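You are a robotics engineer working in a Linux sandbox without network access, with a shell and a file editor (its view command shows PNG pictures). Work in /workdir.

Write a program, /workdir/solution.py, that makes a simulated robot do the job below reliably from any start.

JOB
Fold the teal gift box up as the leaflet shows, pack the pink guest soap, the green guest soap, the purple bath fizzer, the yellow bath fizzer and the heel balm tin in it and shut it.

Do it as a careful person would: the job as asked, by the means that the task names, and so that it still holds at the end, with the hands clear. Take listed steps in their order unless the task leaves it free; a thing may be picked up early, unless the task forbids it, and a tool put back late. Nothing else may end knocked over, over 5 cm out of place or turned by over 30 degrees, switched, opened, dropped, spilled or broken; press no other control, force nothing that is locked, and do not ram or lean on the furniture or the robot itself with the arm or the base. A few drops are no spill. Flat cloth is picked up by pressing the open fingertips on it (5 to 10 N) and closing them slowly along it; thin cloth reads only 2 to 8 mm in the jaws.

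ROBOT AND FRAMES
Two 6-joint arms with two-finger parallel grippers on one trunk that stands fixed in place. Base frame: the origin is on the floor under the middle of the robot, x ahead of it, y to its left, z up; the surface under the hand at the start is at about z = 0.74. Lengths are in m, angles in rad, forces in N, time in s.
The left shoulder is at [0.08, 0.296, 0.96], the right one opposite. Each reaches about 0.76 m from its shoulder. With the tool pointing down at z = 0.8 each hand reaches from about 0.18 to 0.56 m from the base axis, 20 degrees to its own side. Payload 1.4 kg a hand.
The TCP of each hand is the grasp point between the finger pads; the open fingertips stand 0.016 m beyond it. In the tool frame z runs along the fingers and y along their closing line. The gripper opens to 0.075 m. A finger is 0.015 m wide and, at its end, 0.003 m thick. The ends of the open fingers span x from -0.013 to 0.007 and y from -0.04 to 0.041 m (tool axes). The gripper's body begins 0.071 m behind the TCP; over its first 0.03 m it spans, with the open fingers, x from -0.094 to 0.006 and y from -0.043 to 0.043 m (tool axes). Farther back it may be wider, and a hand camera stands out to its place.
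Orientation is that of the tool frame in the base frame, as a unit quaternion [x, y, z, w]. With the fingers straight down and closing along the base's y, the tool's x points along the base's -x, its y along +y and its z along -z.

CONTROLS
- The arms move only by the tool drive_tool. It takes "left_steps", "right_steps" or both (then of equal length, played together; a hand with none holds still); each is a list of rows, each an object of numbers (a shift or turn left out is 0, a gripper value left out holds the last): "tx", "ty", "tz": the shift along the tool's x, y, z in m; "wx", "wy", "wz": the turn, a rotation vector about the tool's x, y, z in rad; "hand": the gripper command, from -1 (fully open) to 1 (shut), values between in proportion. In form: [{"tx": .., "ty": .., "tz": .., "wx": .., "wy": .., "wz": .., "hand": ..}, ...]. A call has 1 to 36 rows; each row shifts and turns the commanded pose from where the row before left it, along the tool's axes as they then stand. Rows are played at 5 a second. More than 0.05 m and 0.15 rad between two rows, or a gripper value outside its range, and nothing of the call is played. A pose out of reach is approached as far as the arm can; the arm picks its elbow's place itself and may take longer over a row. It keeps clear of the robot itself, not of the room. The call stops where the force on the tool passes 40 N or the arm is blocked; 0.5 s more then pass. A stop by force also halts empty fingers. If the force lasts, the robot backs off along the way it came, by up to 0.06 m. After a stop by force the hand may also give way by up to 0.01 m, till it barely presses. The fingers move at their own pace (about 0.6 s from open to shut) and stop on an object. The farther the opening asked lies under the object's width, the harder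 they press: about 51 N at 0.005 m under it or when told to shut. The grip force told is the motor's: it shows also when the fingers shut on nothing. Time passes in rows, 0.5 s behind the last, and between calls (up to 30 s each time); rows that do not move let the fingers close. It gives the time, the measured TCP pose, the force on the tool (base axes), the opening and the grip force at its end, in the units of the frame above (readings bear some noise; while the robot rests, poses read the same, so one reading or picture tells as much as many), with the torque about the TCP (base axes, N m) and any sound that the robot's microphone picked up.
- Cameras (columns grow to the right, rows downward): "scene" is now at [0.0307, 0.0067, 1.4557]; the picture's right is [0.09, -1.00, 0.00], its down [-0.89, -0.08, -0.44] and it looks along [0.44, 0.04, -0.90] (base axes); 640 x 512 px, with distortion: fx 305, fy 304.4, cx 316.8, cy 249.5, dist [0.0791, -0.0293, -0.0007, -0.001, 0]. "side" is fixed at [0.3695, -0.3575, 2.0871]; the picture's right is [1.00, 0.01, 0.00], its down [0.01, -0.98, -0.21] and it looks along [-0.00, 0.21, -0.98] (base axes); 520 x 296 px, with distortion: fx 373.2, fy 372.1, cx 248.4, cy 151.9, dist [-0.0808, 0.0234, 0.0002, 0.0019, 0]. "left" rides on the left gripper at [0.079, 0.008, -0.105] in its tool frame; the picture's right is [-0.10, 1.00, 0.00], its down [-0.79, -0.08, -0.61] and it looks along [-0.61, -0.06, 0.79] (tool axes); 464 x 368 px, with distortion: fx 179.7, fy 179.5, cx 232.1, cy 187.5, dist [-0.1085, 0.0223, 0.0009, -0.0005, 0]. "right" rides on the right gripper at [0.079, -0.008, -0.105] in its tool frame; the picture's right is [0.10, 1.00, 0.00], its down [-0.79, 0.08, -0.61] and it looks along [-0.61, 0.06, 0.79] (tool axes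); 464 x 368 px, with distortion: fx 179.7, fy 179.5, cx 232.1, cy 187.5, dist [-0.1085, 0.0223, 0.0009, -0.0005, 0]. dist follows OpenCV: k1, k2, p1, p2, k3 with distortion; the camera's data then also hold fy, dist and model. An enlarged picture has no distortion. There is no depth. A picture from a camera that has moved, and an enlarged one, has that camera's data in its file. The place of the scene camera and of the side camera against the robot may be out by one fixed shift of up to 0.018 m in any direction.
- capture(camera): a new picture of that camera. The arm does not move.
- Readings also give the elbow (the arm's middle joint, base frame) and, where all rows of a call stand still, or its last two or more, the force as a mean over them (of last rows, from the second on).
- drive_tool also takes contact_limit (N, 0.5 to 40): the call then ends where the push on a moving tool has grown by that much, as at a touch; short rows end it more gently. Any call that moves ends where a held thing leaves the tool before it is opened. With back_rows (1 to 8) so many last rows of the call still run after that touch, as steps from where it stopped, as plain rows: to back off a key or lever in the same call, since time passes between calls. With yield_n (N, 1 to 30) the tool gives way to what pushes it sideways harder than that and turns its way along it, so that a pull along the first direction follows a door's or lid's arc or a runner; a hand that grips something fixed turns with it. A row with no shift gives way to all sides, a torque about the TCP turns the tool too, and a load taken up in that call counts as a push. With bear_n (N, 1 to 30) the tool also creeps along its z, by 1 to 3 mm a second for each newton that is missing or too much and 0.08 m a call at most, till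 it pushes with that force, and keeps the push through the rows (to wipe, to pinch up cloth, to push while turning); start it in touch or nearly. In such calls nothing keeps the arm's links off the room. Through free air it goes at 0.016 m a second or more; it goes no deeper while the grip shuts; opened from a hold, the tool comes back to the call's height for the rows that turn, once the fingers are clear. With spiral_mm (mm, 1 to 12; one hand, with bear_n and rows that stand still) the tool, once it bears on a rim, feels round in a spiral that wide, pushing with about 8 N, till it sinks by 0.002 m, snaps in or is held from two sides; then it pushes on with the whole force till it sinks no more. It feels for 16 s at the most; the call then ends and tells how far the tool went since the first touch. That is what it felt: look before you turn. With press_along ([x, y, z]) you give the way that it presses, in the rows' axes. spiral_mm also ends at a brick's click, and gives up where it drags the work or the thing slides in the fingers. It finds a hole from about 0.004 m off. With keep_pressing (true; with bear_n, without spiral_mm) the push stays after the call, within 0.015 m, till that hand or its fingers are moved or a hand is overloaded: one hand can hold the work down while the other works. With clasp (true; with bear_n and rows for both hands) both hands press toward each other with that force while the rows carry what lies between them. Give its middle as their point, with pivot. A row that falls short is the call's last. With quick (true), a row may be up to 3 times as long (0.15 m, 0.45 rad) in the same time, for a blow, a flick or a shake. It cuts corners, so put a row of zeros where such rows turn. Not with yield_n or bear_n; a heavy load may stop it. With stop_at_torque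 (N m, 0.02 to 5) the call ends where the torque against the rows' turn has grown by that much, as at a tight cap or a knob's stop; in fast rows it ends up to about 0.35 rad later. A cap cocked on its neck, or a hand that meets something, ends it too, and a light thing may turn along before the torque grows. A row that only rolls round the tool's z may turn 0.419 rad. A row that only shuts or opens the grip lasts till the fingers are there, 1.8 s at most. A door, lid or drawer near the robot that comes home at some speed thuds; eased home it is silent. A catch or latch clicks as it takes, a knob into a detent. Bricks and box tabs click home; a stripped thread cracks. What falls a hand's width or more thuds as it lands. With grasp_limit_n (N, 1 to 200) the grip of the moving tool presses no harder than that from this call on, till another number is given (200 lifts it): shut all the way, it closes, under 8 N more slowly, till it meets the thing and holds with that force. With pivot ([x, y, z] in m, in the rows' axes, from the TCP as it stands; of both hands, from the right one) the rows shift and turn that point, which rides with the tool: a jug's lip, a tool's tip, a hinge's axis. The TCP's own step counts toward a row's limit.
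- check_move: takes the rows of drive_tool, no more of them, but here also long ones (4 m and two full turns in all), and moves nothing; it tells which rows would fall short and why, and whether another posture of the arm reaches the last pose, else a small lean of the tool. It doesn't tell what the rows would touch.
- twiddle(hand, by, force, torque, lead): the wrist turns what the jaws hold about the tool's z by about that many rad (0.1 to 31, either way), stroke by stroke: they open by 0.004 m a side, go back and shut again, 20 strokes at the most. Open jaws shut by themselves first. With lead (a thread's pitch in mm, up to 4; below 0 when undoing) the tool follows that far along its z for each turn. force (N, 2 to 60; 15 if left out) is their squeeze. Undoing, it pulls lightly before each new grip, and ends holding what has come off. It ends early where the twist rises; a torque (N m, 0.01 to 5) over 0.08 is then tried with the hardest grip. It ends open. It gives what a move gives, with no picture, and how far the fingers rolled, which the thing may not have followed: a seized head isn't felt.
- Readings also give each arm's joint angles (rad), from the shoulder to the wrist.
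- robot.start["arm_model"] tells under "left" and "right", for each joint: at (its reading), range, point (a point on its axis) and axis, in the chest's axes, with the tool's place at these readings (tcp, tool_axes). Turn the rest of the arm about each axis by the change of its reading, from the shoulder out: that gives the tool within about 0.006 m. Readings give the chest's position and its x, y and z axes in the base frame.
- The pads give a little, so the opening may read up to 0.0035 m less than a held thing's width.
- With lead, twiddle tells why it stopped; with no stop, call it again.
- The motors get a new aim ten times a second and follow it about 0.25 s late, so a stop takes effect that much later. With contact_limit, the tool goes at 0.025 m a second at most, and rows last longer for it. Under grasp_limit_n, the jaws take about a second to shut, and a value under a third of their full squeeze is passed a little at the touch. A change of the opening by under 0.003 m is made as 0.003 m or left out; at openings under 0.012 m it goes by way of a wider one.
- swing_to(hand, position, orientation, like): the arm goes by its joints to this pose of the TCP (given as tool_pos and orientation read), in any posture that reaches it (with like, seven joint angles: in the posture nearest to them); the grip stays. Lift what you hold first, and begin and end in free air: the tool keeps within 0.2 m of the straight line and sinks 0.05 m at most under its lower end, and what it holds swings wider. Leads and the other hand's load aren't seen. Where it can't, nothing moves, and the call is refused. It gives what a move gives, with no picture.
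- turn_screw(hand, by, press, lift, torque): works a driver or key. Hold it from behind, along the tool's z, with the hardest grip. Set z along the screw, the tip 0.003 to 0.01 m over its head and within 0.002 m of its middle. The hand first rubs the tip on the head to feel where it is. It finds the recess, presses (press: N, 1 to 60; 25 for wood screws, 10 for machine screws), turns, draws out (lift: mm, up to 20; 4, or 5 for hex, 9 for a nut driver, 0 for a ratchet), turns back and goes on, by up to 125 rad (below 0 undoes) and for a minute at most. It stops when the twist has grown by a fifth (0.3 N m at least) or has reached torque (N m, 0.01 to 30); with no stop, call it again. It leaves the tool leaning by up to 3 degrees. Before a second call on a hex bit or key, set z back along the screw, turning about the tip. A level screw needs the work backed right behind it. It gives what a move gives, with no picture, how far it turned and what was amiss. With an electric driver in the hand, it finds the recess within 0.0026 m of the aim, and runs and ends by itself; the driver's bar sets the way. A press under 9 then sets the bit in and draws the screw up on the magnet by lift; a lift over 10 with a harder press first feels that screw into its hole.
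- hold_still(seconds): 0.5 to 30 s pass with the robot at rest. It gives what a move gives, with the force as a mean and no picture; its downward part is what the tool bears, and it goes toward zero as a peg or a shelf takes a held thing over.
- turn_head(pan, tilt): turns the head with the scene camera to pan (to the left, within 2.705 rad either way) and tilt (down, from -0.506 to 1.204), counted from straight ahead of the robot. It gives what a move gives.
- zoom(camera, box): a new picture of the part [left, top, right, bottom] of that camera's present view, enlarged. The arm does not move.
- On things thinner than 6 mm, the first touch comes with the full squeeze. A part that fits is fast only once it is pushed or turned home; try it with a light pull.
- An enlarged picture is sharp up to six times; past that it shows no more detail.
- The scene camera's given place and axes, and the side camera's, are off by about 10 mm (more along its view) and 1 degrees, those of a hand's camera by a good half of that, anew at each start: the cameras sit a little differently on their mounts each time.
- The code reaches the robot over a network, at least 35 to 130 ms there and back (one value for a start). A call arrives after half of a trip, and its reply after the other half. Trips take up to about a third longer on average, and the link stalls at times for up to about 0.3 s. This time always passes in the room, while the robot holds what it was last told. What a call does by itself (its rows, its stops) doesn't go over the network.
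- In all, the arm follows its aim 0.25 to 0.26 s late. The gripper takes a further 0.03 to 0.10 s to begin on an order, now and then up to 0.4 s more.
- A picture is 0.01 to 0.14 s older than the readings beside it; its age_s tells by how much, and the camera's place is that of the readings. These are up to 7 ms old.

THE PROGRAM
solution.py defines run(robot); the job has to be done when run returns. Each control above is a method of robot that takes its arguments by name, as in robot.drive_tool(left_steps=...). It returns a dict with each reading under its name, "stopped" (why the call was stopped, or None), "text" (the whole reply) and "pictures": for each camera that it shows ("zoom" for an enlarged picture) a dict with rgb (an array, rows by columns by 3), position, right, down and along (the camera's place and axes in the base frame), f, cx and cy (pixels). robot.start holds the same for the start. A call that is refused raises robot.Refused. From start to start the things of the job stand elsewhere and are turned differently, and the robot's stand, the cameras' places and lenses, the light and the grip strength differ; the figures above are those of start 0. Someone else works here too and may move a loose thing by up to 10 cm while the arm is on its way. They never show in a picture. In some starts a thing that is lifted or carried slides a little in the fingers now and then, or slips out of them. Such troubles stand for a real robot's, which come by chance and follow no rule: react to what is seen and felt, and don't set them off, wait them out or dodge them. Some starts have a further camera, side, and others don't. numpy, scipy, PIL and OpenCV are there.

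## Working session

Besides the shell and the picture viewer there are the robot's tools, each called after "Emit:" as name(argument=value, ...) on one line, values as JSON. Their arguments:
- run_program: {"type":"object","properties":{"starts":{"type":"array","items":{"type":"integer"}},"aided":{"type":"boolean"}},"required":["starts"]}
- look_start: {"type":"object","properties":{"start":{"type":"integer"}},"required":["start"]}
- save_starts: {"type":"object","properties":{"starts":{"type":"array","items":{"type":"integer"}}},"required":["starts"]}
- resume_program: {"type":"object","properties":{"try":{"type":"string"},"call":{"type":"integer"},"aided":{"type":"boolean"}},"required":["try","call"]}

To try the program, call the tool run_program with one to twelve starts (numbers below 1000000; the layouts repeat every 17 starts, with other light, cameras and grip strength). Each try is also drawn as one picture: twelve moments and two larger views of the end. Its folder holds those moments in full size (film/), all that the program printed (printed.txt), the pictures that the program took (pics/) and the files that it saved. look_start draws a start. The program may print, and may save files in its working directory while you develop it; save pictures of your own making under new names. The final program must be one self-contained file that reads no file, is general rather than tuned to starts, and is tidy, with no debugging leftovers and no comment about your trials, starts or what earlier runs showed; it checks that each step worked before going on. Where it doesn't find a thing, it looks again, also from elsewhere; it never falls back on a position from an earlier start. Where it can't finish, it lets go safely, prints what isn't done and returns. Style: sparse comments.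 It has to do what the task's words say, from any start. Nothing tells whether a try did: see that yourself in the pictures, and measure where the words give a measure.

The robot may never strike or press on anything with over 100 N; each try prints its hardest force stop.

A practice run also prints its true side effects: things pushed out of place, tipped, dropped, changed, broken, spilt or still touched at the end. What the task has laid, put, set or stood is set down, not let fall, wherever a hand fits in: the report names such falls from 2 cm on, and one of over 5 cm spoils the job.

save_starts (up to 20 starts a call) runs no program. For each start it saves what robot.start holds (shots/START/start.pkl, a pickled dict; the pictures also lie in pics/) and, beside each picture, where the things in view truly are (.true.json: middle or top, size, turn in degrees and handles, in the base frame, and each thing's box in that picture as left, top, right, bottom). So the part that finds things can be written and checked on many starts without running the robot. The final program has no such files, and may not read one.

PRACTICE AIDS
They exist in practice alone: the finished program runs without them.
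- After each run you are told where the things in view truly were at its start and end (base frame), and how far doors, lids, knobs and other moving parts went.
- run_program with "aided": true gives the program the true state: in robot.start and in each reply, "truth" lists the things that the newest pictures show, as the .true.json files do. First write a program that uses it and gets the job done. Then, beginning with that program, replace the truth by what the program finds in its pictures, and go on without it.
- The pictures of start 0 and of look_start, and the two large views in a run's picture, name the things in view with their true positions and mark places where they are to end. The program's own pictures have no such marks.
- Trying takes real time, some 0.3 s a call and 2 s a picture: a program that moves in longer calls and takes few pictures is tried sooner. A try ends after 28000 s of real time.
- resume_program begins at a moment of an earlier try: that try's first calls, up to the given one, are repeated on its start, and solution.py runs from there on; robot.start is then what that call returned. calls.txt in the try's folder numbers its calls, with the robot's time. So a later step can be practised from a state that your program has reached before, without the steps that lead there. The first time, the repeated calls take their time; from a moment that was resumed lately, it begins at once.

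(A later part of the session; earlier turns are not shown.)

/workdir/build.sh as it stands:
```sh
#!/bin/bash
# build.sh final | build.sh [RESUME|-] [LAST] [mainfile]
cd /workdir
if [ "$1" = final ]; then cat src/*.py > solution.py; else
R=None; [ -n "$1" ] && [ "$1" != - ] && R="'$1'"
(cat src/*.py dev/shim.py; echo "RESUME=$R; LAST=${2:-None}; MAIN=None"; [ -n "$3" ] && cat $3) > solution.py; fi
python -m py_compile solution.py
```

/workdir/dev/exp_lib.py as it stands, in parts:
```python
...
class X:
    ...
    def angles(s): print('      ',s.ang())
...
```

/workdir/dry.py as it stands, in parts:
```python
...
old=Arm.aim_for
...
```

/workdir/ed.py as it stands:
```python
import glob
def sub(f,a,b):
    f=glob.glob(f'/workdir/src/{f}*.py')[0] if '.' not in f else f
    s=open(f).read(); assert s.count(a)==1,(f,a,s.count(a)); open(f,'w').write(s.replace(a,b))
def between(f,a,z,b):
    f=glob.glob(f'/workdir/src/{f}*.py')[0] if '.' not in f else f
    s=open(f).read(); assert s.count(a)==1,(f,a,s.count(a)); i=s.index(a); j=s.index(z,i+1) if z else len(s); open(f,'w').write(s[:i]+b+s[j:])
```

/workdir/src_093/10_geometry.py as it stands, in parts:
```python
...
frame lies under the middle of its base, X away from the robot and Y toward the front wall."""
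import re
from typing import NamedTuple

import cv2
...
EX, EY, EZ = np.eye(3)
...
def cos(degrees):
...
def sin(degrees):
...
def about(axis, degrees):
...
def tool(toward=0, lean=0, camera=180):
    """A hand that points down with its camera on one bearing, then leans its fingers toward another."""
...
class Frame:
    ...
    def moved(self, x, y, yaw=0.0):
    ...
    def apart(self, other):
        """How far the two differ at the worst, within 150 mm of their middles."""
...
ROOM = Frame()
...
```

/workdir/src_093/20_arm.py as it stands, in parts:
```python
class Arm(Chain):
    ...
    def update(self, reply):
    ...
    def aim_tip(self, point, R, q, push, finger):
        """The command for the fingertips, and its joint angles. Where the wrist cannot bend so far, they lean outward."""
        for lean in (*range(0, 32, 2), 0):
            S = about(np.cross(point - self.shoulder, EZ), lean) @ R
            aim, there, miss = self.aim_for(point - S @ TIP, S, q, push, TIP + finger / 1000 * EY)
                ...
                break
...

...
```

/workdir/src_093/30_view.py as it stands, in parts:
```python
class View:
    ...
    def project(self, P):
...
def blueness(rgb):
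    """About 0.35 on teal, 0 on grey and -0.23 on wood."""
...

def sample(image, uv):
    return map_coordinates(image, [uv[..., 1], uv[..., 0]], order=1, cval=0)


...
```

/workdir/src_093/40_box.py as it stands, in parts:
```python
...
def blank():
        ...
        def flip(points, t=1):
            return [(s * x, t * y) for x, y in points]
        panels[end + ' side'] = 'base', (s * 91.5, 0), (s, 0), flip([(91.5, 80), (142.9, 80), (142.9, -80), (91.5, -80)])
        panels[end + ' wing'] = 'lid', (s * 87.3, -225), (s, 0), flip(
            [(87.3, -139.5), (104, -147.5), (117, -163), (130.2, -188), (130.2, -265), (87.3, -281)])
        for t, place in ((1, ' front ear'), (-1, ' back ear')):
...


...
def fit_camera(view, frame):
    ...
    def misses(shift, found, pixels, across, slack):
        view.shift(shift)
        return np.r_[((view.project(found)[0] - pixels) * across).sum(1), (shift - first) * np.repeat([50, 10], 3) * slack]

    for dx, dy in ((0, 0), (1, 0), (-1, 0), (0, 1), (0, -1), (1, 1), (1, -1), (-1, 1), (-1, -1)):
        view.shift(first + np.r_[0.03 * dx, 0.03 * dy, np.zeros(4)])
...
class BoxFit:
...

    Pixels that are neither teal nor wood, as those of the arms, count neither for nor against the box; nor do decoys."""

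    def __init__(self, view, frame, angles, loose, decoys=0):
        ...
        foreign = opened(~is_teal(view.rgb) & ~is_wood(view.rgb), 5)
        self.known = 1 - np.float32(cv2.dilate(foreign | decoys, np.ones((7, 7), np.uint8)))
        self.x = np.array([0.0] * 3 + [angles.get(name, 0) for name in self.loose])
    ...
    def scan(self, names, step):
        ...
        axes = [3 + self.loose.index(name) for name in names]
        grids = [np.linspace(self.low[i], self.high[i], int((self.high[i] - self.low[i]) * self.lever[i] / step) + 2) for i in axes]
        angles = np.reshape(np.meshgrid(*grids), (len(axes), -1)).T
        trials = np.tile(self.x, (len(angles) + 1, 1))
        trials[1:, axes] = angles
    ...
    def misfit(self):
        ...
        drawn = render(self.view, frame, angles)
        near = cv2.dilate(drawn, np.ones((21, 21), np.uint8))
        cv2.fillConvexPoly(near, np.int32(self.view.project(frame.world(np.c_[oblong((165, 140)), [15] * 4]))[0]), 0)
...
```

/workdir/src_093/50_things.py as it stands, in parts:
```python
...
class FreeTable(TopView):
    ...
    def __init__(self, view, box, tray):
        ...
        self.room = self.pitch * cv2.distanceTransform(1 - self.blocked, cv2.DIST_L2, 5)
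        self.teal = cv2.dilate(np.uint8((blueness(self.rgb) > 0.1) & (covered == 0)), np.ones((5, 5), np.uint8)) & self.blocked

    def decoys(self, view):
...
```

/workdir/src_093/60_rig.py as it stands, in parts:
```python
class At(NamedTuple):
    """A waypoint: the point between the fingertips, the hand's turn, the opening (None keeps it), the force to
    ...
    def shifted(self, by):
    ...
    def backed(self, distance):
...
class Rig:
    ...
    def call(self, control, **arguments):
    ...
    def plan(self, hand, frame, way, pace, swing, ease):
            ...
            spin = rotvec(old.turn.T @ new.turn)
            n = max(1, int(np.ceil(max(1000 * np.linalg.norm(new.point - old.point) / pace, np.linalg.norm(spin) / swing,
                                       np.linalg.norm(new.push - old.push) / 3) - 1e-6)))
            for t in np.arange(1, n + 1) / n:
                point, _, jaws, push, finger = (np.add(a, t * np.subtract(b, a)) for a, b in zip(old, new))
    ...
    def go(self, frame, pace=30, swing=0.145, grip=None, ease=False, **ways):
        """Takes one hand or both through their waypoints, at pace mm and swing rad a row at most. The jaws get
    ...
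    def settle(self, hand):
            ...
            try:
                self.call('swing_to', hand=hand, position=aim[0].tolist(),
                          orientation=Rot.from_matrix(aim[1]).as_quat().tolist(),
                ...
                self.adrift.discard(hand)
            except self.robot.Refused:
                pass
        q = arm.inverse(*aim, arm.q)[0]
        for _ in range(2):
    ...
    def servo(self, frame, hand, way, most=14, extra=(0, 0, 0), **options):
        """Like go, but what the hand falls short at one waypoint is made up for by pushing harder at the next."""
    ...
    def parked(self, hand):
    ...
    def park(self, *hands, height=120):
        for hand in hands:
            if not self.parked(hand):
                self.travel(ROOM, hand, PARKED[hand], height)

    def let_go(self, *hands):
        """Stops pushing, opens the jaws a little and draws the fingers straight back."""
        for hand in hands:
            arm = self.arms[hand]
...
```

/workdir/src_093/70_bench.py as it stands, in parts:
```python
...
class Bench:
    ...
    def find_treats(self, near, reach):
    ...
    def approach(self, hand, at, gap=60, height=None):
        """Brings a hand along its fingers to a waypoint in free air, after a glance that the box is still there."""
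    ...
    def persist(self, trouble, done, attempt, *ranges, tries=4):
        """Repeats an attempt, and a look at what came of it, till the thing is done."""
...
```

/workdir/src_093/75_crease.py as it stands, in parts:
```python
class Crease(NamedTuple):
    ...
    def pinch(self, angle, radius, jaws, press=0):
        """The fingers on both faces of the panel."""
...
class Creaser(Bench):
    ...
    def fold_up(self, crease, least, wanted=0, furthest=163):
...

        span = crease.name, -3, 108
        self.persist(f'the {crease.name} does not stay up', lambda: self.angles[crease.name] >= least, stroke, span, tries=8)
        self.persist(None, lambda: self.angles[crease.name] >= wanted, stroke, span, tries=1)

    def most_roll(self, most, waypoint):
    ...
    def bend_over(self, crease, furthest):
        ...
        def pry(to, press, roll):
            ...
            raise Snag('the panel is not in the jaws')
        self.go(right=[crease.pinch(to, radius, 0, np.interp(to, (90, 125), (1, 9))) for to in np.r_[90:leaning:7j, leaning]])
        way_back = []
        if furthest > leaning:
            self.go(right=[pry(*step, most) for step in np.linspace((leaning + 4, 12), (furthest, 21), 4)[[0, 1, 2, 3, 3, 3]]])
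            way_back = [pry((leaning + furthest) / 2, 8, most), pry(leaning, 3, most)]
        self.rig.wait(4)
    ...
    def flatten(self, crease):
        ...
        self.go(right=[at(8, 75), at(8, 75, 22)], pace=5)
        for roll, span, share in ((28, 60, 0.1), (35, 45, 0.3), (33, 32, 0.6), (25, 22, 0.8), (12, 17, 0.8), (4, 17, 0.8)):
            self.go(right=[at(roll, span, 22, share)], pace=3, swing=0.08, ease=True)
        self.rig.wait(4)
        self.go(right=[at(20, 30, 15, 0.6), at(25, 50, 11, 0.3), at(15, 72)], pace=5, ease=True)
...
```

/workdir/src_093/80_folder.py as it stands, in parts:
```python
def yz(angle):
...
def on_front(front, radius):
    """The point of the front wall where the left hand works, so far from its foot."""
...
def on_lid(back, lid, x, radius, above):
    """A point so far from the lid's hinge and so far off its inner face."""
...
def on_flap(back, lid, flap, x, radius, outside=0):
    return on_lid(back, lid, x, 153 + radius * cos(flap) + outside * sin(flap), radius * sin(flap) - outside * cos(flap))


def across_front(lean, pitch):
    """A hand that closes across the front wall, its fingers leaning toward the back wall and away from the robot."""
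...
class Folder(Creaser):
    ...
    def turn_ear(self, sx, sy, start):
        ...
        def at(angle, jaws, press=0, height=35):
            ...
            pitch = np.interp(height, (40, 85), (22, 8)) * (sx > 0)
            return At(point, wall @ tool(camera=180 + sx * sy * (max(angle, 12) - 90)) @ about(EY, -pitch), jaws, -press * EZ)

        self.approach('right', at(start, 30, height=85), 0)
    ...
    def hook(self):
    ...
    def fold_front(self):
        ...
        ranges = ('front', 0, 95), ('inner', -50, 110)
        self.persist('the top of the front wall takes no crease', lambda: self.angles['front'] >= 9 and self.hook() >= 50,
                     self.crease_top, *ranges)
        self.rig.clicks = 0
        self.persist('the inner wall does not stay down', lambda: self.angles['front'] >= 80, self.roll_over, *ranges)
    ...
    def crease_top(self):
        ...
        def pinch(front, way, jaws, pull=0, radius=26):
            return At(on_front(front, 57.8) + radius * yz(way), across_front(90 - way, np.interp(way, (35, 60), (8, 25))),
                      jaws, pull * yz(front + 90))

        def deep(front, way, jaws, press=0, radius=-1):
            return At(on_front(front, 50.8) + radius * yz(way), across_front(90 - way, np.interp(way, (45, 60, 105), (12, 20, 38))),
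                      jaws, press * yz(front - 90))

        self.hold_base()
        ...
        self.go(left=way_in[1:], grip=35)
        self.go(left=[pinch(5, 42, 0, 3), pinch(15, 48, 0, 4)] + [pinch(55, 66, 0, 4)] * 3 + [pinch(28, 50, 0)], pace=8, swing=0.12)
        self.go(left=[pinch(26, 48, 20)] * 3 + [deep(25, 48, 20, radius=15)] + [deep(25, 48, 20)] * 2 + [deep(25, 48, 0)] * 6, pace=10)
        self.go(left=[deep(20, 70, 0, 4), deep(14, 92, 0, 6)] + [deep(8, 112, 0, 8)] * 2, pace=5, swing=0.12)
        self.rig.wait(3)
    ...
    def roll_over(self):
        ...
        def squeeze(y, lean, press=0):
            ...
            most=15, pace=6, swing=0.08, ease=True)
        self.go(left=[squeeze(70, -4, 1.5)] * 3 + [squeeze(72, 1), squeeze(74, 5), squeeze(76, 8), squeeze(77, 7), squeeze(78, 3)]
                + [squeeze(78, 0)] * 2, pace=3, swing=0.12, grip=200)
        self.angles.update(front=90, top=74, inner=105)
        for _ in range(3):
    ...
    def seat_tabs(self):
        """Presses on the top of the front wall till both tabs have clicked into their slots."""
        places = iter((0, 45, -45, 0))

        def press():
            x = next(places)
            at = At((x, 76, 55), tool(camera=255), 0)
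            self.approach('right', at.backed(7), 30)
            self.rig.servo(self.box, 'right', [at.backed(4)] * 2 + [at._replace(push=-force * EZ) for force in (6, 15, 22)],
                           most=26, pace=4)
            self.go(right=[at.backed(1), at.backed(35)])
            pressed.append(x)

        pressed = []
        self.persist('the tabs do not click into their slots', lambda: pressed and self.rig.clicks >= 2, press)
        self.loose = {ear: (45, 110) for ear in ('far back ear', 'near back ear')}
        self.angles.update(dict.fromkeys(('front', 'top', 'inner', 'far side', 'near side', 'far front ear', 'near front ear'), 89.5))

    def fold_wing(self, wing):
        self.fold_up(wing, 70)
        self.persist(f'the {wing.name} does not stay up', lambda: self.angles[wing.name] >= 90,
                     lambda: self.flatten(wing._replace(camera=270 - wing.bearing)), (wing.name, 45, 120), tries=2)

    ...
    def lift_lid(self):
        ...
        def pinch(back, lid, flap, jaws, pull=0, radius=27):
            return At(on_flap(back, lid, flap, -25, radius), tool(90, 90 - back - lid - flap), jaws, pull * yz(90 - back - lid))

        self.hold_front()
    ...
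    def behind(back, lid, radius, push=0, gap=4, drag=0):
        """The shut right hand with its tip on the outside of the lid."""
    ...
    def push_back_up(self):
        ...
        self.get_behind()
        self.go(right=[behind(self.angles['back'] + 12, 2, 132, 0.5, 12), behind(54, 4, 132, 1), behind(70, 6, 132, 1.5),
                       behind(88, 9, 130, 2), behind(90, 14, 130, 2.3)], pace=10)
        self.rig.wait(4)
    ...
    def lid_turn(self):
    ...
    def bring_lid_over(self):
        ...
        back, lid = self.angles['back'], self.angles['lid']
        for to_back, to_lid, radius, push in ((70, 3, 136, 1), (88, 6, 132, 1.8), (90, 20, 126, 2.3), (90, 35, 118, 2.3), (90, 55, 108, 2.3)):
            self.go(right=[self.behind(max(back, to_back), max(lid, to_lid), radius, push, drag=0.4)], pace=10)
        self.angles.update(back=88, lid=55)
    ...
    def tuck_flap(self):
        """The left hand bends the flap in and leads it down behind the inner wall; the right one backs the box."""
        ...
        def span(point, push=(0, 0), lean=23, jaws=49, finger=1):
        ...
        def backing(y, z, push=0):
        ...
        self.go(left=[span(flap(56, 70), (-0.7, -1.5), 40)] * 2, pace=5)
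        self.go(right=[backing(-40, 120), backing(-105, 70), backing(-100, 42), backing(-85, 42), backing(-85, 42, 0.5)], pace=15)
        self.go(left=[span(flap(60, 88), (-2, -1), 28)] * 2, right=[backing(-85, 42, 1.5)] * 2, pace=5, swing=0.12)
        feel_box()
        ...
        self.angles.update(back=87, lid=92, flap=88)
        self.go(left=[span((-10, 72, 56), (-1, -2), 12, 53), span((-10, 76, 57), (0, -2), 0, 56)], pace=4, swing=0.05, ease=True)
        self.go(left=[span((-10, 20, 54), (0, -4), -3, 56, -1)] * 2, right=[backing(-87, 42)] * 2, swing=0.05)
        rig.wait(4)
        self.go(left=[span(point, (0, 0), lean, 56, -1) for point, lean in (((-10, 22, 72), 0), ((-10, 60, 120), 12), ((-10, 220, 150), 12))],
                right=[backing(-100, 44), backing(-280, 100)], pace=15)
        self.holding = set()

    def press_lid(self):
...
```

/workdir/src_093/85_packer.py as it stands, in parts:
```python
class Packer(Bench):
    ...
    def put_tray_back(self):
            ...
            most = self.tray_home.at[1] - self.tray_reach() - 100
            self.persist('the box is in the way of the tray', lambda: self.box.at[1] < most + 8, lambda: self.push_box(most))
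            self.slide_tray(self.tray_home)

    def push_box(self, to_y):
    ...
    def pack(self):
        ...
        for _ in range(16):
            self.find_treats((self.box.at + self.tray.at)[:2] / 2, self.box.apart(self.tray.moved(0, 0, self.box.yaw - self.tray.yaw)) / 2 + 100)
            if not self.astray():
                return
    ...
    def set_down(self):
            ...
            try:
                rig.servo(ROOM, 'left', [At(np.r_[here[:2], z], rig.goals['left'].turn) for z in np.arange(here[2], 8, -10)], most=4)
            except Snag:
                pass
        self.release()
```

```bash
cd /workdir; cat > e_.py <<'E'
from ed import *
sub('20','''"""The command for the fingertips, and its joint angles. Where the wrist cannot bend so far, they lean outward."""''','''"""The command for the fingertips, and its joint angles. At the wrist's limit, the fingers lean outward."""''')
sub('40','''        panels[end + ' side'] = 'base', (s * 91.5, 0), (s, 0), flip([(91.5, 80), (142.9, 80), (142.9, -80), (91.5, -80)])
''','''        panels[end + ' side'] = 'base', (s * 91.5, 0), (s, 0), flip(
            [(91.5, 80), (142.9, 80), (142.9, -80), (91.5, -80)])
''')
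sub('40','''        return np.r_[((view.project(found)[0] - pixels) * across).sum(1), (shift - first) * np.repeat([50, 10], 3) * slack]
''','''        return np.r_[((view.project(found)[0] - pixels) * across).sum(1),
                     (shift - first) * np.repeat([50, 10], 3) * slack]
''')
sub('40','''Pixels that are neither teal nor wood, as those of the arms, count neither for nor against the box; nor do decoys."""''','''Decoys, and pixels that are neither teal nor wood, as those of the arms, count neither for nor against it."""''')
sub('40','''        grids = [np.linspace(self.low[i], self.high[i], int((self.high[i] - self.low[i]) * self.lever[i] / step) + 2) for i in axes]
''','''        grids = [np.linspace(self.low[i], self.high[i], int((self.high[i] - self.low[i]) * self.lever[i] / step) + 2)
                 for i in axes]
''')
sub('50','''        self.teal = cv2.dilate(np.uint8((blueness(self.rgb) > 0.1) & (covered == 0)), np.ones((5, 5), np.uint8)) & self.blocked
''','''        self.teal = grown((blueness(self.rgb) > 0.1) & (covered == 0), 5) & self.blocked
''')
sub('30','''def sample(image, uv):''','''def grown(mask, size):
    return cv2.dilate(np.uint8(mask), np.ones((size, size), np.uint8))


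def sample(image, uv):''')
sub('40','np.float32(cv2.dilate(foreign | decoys, np.ones((7, 7), np.uint8)))','np.float32(grown(foreign | decoys, 7))')
sub('40','near = cv2.dilate(drawn, np.ones((21, 21), np.uint8))','near = grown(drawn, 21)')
sub('60','''            n = max(1, int(np.ceil(max(1000 * np.linalg.norm(new.point - old.point) / pace, np.linalg.norm(spin) / swing,
                                       np.linalg.norm(new.push - old.push) / 3) - 1e-6)))
''','''            changes = 1000 * (new.point - old.point) / pace, spin / swing, (new.push - old.push) / 3
            n = max(1, int(np.ceil(np.linalg.norm(changes, axis=1).max() - 1e-6)))
''')
sub('60','''            try:
                if not self.parked(hand):
                    self.go(ROOM, pace=12, grip=200, **{hand: [here] * 4 + [here.backed(10).shifted(rise / 2), here.backed(25).shifted(rise)]})
            except Snag:
                pass
''','''            way = [here] * 4 + [here.backed(10).shifted(rise / 2), here.backed(25).shifted(rise)]
            if not self.parked(hand):
                with suppress(Snag):
                    self.go(ROOM, pace=12, grip=200, **{hand: way})
''')
sub('60','''            try:
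                self.call('swing_to\'''','''            with suppress(self.robot.Refused):
                self.call('swing_to\'''')
sub('60','''            except self.robot.Refused:
                pass
''','')
sub('10','import re\n','import re\nfrom contextlib import suppress\n')
sub('75','''        span = crease.name, -3, 108
        self.persist(f'the {crease.name} does not stay up', lambda: self.angles[crease.name] >= least, stroke, span, tries=8)
        self.persist(None, lambda: self.angles[crease.name] >= wanted, stroke, span, tries=1)
''','''        name, span = crease.name, (crease.name, -3, 108)
        self.persist(f'the {name} does not stay up', lambda: self.angles[name] >= least, stroke, span, tries=8)
        self.persist(None, lambda: self.angles[name] >= wanted, stroke, span, tries=1)
''')
sub('75','''np.interp(to, (90, 125), (1, 9))) for to in np.r_[90:leaning:7j, leaning]])''','''np.interp(to, (90, 125), (1, 9)))
                       for to in np.r_[90:leaning:7j, leaning]])''')
sub('75','''            self.go(right=[pry(*step, most) for step in np.linspace((leaning + 4, 12), (furthest, 21), 4)[[0, 1, 2, 3, 3, 3]]])
''','''            way = [pry(to, press, most) for to, press in np.linspace((leaning + 4, 12), (furthest, 21), 4)]
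            self.go(right=way + way[-1:] * 2)
''')
sub('75','''        for roll, span, share in ((28, 60, 0.1), (35, 45, 0.3), (33, 32, 0.6), (25, 22, 0.8), (12, 17, 0.8), (4, 17, 0.8)):
''','''        for roll, span, share in ((28, 60, 0.1), (35, 45, 0.3), (33, 32, 0.6),
                                  (25, 22, 0.8), (12, 17, 0.8), (4, 17, 0.8)):
''')
sub('80','''    return on_lid(back, lid, x, 153 + radius * cos(flap) + outside * sin(flap), radius * sin(flap) - outside * cos(flap))
''','''    return on_lid(back, lid, x, 153 + radius * cos(flap) + outside * sin(flap),
                  radius * sin(flap) - outside * cos(flap))
''')
sub('80','''            return At(point, wall @ tool(camera=180 + sx * sy * (max(angle, 12) - 90)) @ about(EY, -pitch), jaws, -press * EZ)
''','''            R = wall @ tool(camera=180 + sx * sy * (max(angle, 12) - 90)) @ about(EY, -pitch)
            return At(point, R, jaws, -press * EZ)
''')
sub('80','''        self.persist('the top of the front wall takes no crease', lambda: self.angles['front'] >= 9 and self.hook() >= 50,
                     self.crease_top, *ranges)
''','''        self.persist('the top of the front wall takes no crease',
                     lambda: self.angles['front'] >= 9 and self.hook() >= 50, self.crease_top, *ranges)
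''')
sub('80','''            return At(on_front(front, 57.8) + radius * yz(way), across_front(90 - way, np.interp(way, (35, 60), (8, 25))),
                      jaws, pull * yz(front + 90))
''','''            R = across_front(90 - way, np.interp(way, (35, 60), (8, 25)))
            return At(on_front(front, 57.8) + radius * yz(way), R, jaws, pull * yz(front + 90))
''')
sub('80','''            return At(on_front(front, 50.8) + radius * yz(way), across_front(90 - way, np.interp(way, (45, 60, 105), (12, 20, 38))),
                      jaws, press * yz(front - 90))
''','''            R = across_front(90 - way, np.interp(way, (45, 60, 105), (12, 20, 38)))
            return At(on_front(front, 50.8) + radius * yz(way), R, jaws, press * yz(front - 90))
''')
sub('80','''+ [pinch(28, 50, 0)], pace=8, swing=0.12)''','''+ [pinch(28, 50, 0)],
                pace=8, swing=0.12)''')
sub('80','''+ [deep(25, 48, 20)] * 2 + [deep(25, 48, 0)] * 6, pace=10)''','''+ [deep(25, 48, 20)] * 2
                + [deep(25, 48, 0)] * 6, pace=10)''')
sub('80','''        self.go(left=[squeeze(70, -4, 1.5)] * 3 + [squeeze(72, 1), squeeze(74, 5), squeeze(76, 8), squeeze(77, 7), squeeze(78, 3)]
                + [squeeze(78, 0)] * 2, pace=3, swing=0.12, grip=200)
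''','''        way_home = [squeeze(y, lean) for y, lean in ((72, 1), (74, 5), (76, 8), (77, 7), (78, 3), (78, 0), (78, 0))]
        self.go(left=[squeeze(70, -4, 1.5)] * 3 + way_home, pace=3, swing=0.12, grip=200)
''')
sub('80','''        places = iter((0, 45, -45, 0))

        def press():
            x = next(places)
            at = At((x, 76, 55), tool(camera=255), 0)
            self.approach('right', at.backed(7), 30)
            self.rig.servo(self.box, 'right', [at.backed(4)] * 2 + [at._replace(push=-force * EZ) for force in (6, 15, 22)],
                           most=26, pace=4)
            self.go(right=[at.backed(1), at.backed(35)])
            pressed.append(x)

        pressed = []
''','''        places, pressed = iter((0, 45, -45, 0)), []

        def press():
            x = next(places)
            at = At((x, 76, 55), tool(camera=255), 0)
            self.approach('right', at.backed(7), 30)
            way = [at.backed(4)] * 2 + [at._replace(push=-force * EZ) for force in (6, 15, 22)]
            self.rig.servo(self.box, 'right', way, most=26, pace=4)
            self.go(right=[at.backed(1), at.backed(35)])
            pressed.append(x)

''')
sub('80','''        self.angles.update(dict.fromkeys(('front', 'top', 'inner', 'far side', 'near side', 'far front ear', 'near front ear'), 89.5))
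''','''        for locked in ('front', 'top', 'inner', 'far side', 'near side', 'far front ear', 'near front ear'):
            self.angles[locked] = 89.5
''')
sub('80','''            return At(on_flap(back, lid, flap, -25, radius), tool(90, 90 - back - lid - flap), jaws, pull * yz(90 - back - lid))
''','''            R = tool(90, 90 - back - lid - flap)
            return At(on_flap(back, lid, flap, -25, radius), R, jaws, pull * yz(90 - back - lid))
''')
sub('80','''behind(54, 4, 132, 1), behind(70, 6, 132, 1.5),
                       behind(88, 9, 130, 2)''','''behind(54, 4, 132, 1),
                       behind(70, 6, 132, 1.5), behind(88, 9, 130, 2)''')
sub('80','''(90, 20, 126, 2.3), (90, 35, 118, 2.3), (90, 55, 108, 2.3)):''','''(90, 20, 126, 2.3),
                                              (90, 35, 118, 2.3), (90, 55, 108, 2.3)):''')
sub('80','''backing(-100, 42), backing(-85, 42), backing(-85, 42, 0.5)], pace=15)''','''backing(-100, 42),
                       backing(-85, 42), backing(-85, 42, 0.5)], pace=15)''')
sub('80','''(0, -2), 0, 56)], pace=4, swing=0.05, ease=True)''','''(0, -2), 0, 56)],
                pace=4, swing=0.05, ease=True)''')
sub('80','''        self.go(left=[span(point, (0, 0), lean, 56, -1) for point, lean in (((-10, 22, 72), 0), ((-10, 60, 120), 12), ((-10, 220, 150), 12))],
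                right=[backing(-100, 44), backing(-280, 100)], pace=15)
''','''        away = [span((-10, y, z), (0, 0), lean, 56, -1) for y, z, lean in ((22, 72, 0), (60, 120, 12), (220, 150, 12))]
        self.go(left=away, right=[backing(-100, 44), backing(-280, 100)], pace=15)
''')
sub('80','''        pressed = []

        def attempt():
            tucked = self.lid_turn() >= 160
            self.press_lid() if tucked else self.tuck_flap()
            pressed[:] = [tucked]

        self.persist('the lid does not stay shut', lambda: any(pressed) and self.lid_turn() >= 177.5, attempt,
''','''        pressed = False

        def attempt():
            nonlocal pressed
            tucked = self.lid_turn() >= 160
            if tucked:
                self.press_lid()
            else:
                self.tuck_flap()
            pressed = tucked

        self.persist('the lid does not stay shut', lambda: pressed and self.lid_turn() >= 177.5, attempt,
''')
sub('85','''lambda: self.box.at[1] < most + 8, lambda: self.push_box(most))''','''lambda: self.box.at[1] < most + 8,
                         lambda: self.push_box(most))''')
sub('85','''            self.find_treats((self.box.at + self.tray.at)[:2] / 2, self.box.apart(self.tray.moved(0, 0, self.box.yaw - self.tray.yaw)) / 2 + 100)
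''','''            box, tray = self.box.at[:2], self.tray.at[:2]
            self.find_treats((box + tray) / 2, np.linalg.norm(box - tray) / 2 + 100)
''')
sub('85','''            try:
                rig.servo(ROOM, 'left', [At(np.r_[here[:2], z], rig.goals['left'].turn) for z in np.arange(here[2], 8, -10)], most=4)
            except Snag:
                pass
''','''            way = [At(np.r_[here[:2], z], rig.goals['left'].turn) for z in np.arange(here[2], 8, -10)]
            with suppress(Snag):
                rig.servo(ROOM, 'left', way, most=4)
''')
E
python e_.py; awk 'length>120{print FILENAME": "FNR": "length}' src/*.py; ./build.sh; cat dry2.py | head -40; time python dry2.py 0 1 2>&1 | tail -20; python t9.py 2>&1 | tail -5
```

```text
"""dry2.py [layouts]: whole job on the fake robot"""
from dry import *
import json,glob
def truth(k):
    T={}
    for f in glob.glob(f'/workdir/shots/{k}/pics/*.true.json'):
        d=json.load(open(f)); d=d if isinstance(d,list) else d.get('things',d)
        T.update({t['name']:t for t in d})
    return T
Fr=lambda t,o=0:Frame(t['centre'][0]*1000,t['centre'][1]*1000,(t.get('yaw',0)+o+90)%180-90)
Bench.look=lambda s,*r:None; Bench.fit=lambda s,*a:False; Rig.zoom=lambda s,*a:None
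class BF:
    def __init__(s,*a):pass
    def misfit(s): return 0
G['BoxFit']=BF; Bench.compare=lambda s,v:BF()
def after(name,f):
    old=getattr(Job,name)
    def _g(s,*a): r=old(s,*a); f(s,*a); return r
    setattr(Job,name,_g)
after('lift',lambda s,c:s.angles.update({c.name:22}))
after('wedge',lambda s,c,f:s.angles.update({c.name:45}))
after('bend_over',lambda s,c,f:s.angles.update({c.name:85 if f>120 else 60}))
after('flatten',lambda s,c:s.angles.update({c.name:100}))
after('turn_ear',lambda s,sx,sy,e:s.angles.update({f"{'far' if sx>0 else 'near'} {'front' if sy>0 else 'back'} ear":82}))
after('nudge_ear',lambda s,sx:s.angles.update({f"{'far' if sx>0 else 'near'} back ear":85}))
after('roll_over',lambda s:setattr(s.rig,'clicks',2))
after('put',lambda s,t,l:s.spots.update({t:s.box.moved(*t.place)}))
Job.check_hold=lambda s,t:None; Rig.hand_view=lambda s,h:None; G['find_treat']=lambda v,t,n,r:JOB[0].spots[t]
Rig.opening=lambda s,h:40 if h=='right' else 8
Job.find_treats=lambda s,*a:s.rig.park('left',height=95)
_m=Job.most_roll
def _mr(s,m,w):
    r=_m(s,m,w)
    if r<m: print(f'{where2()}{m:.0f}>{r:.0f}',end=' ')
    return r
Job.most_roll=_mr
def find_tray(s,near):
    new=Frame(*(2*near-s.tray.at[:2]),s.tray.yaw)
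    for t in TREATS:
        if s.wall_distance(s.spots[t].at)>0: s.spots[t]=Frame(*(s.spots[t].at+new.at-s.tray.at)[:2],s.spots[t].yaw)
bend_over:ns45>39 bend_over:nw45>37 0 392,179,0 729s 
lift:ns48>46 wedge:ns48>44 bend_over:ns45>37 bend_over:nw45>37 1 517,20,2 764s 
start12 [ 3. -3.  0.] [101. 100.  99.] [100. 100. 100.] [516.  68.   0.] 0.0 [468. 106.   0.] [(-30, 26), (-30, 18), (-30, 18), (4, 22), (4, 18)] 1.6s
start3 [1. 1. 0.] [100. 100. 106.] [ 98. 100. 106.] [410. 106.   0.] 5.5 [396. 118.   0.] [(-30, 26), (-30, 18), (-30, 18), (9, 22), (9, 18)] 1.3s
start5 [3. 0. 0.] [109. 100.  96.] [109. 100.  95.] [530.  25.   0.] 5.0 [472. 118.   0.] [(-30, 26), (-30, 18), (-30, 18), (7, 22), (8, 18)] 1.6s
start8 [ 2. -1.  0.] [105. 100.  96.] [103. 100.  96.] [436.  38.   0.] 1.0 [436. 110.   0.] [(-30, 26), (-30, 18), (-30, 18), (5, 22), (4, 18)] 1.3s
start9 [ 3. -1.  0.] [101. 100. 100.] [101. 100. 100.] [516. 226.   0.] -1.0 [472. 110.   0.] [(-30, 26), (-30, 18), (-30, 18), (0, 22), (2, 18)] 2.0s
real	0m11.957s
user	0m11.971s
sys	0m0.100s
```

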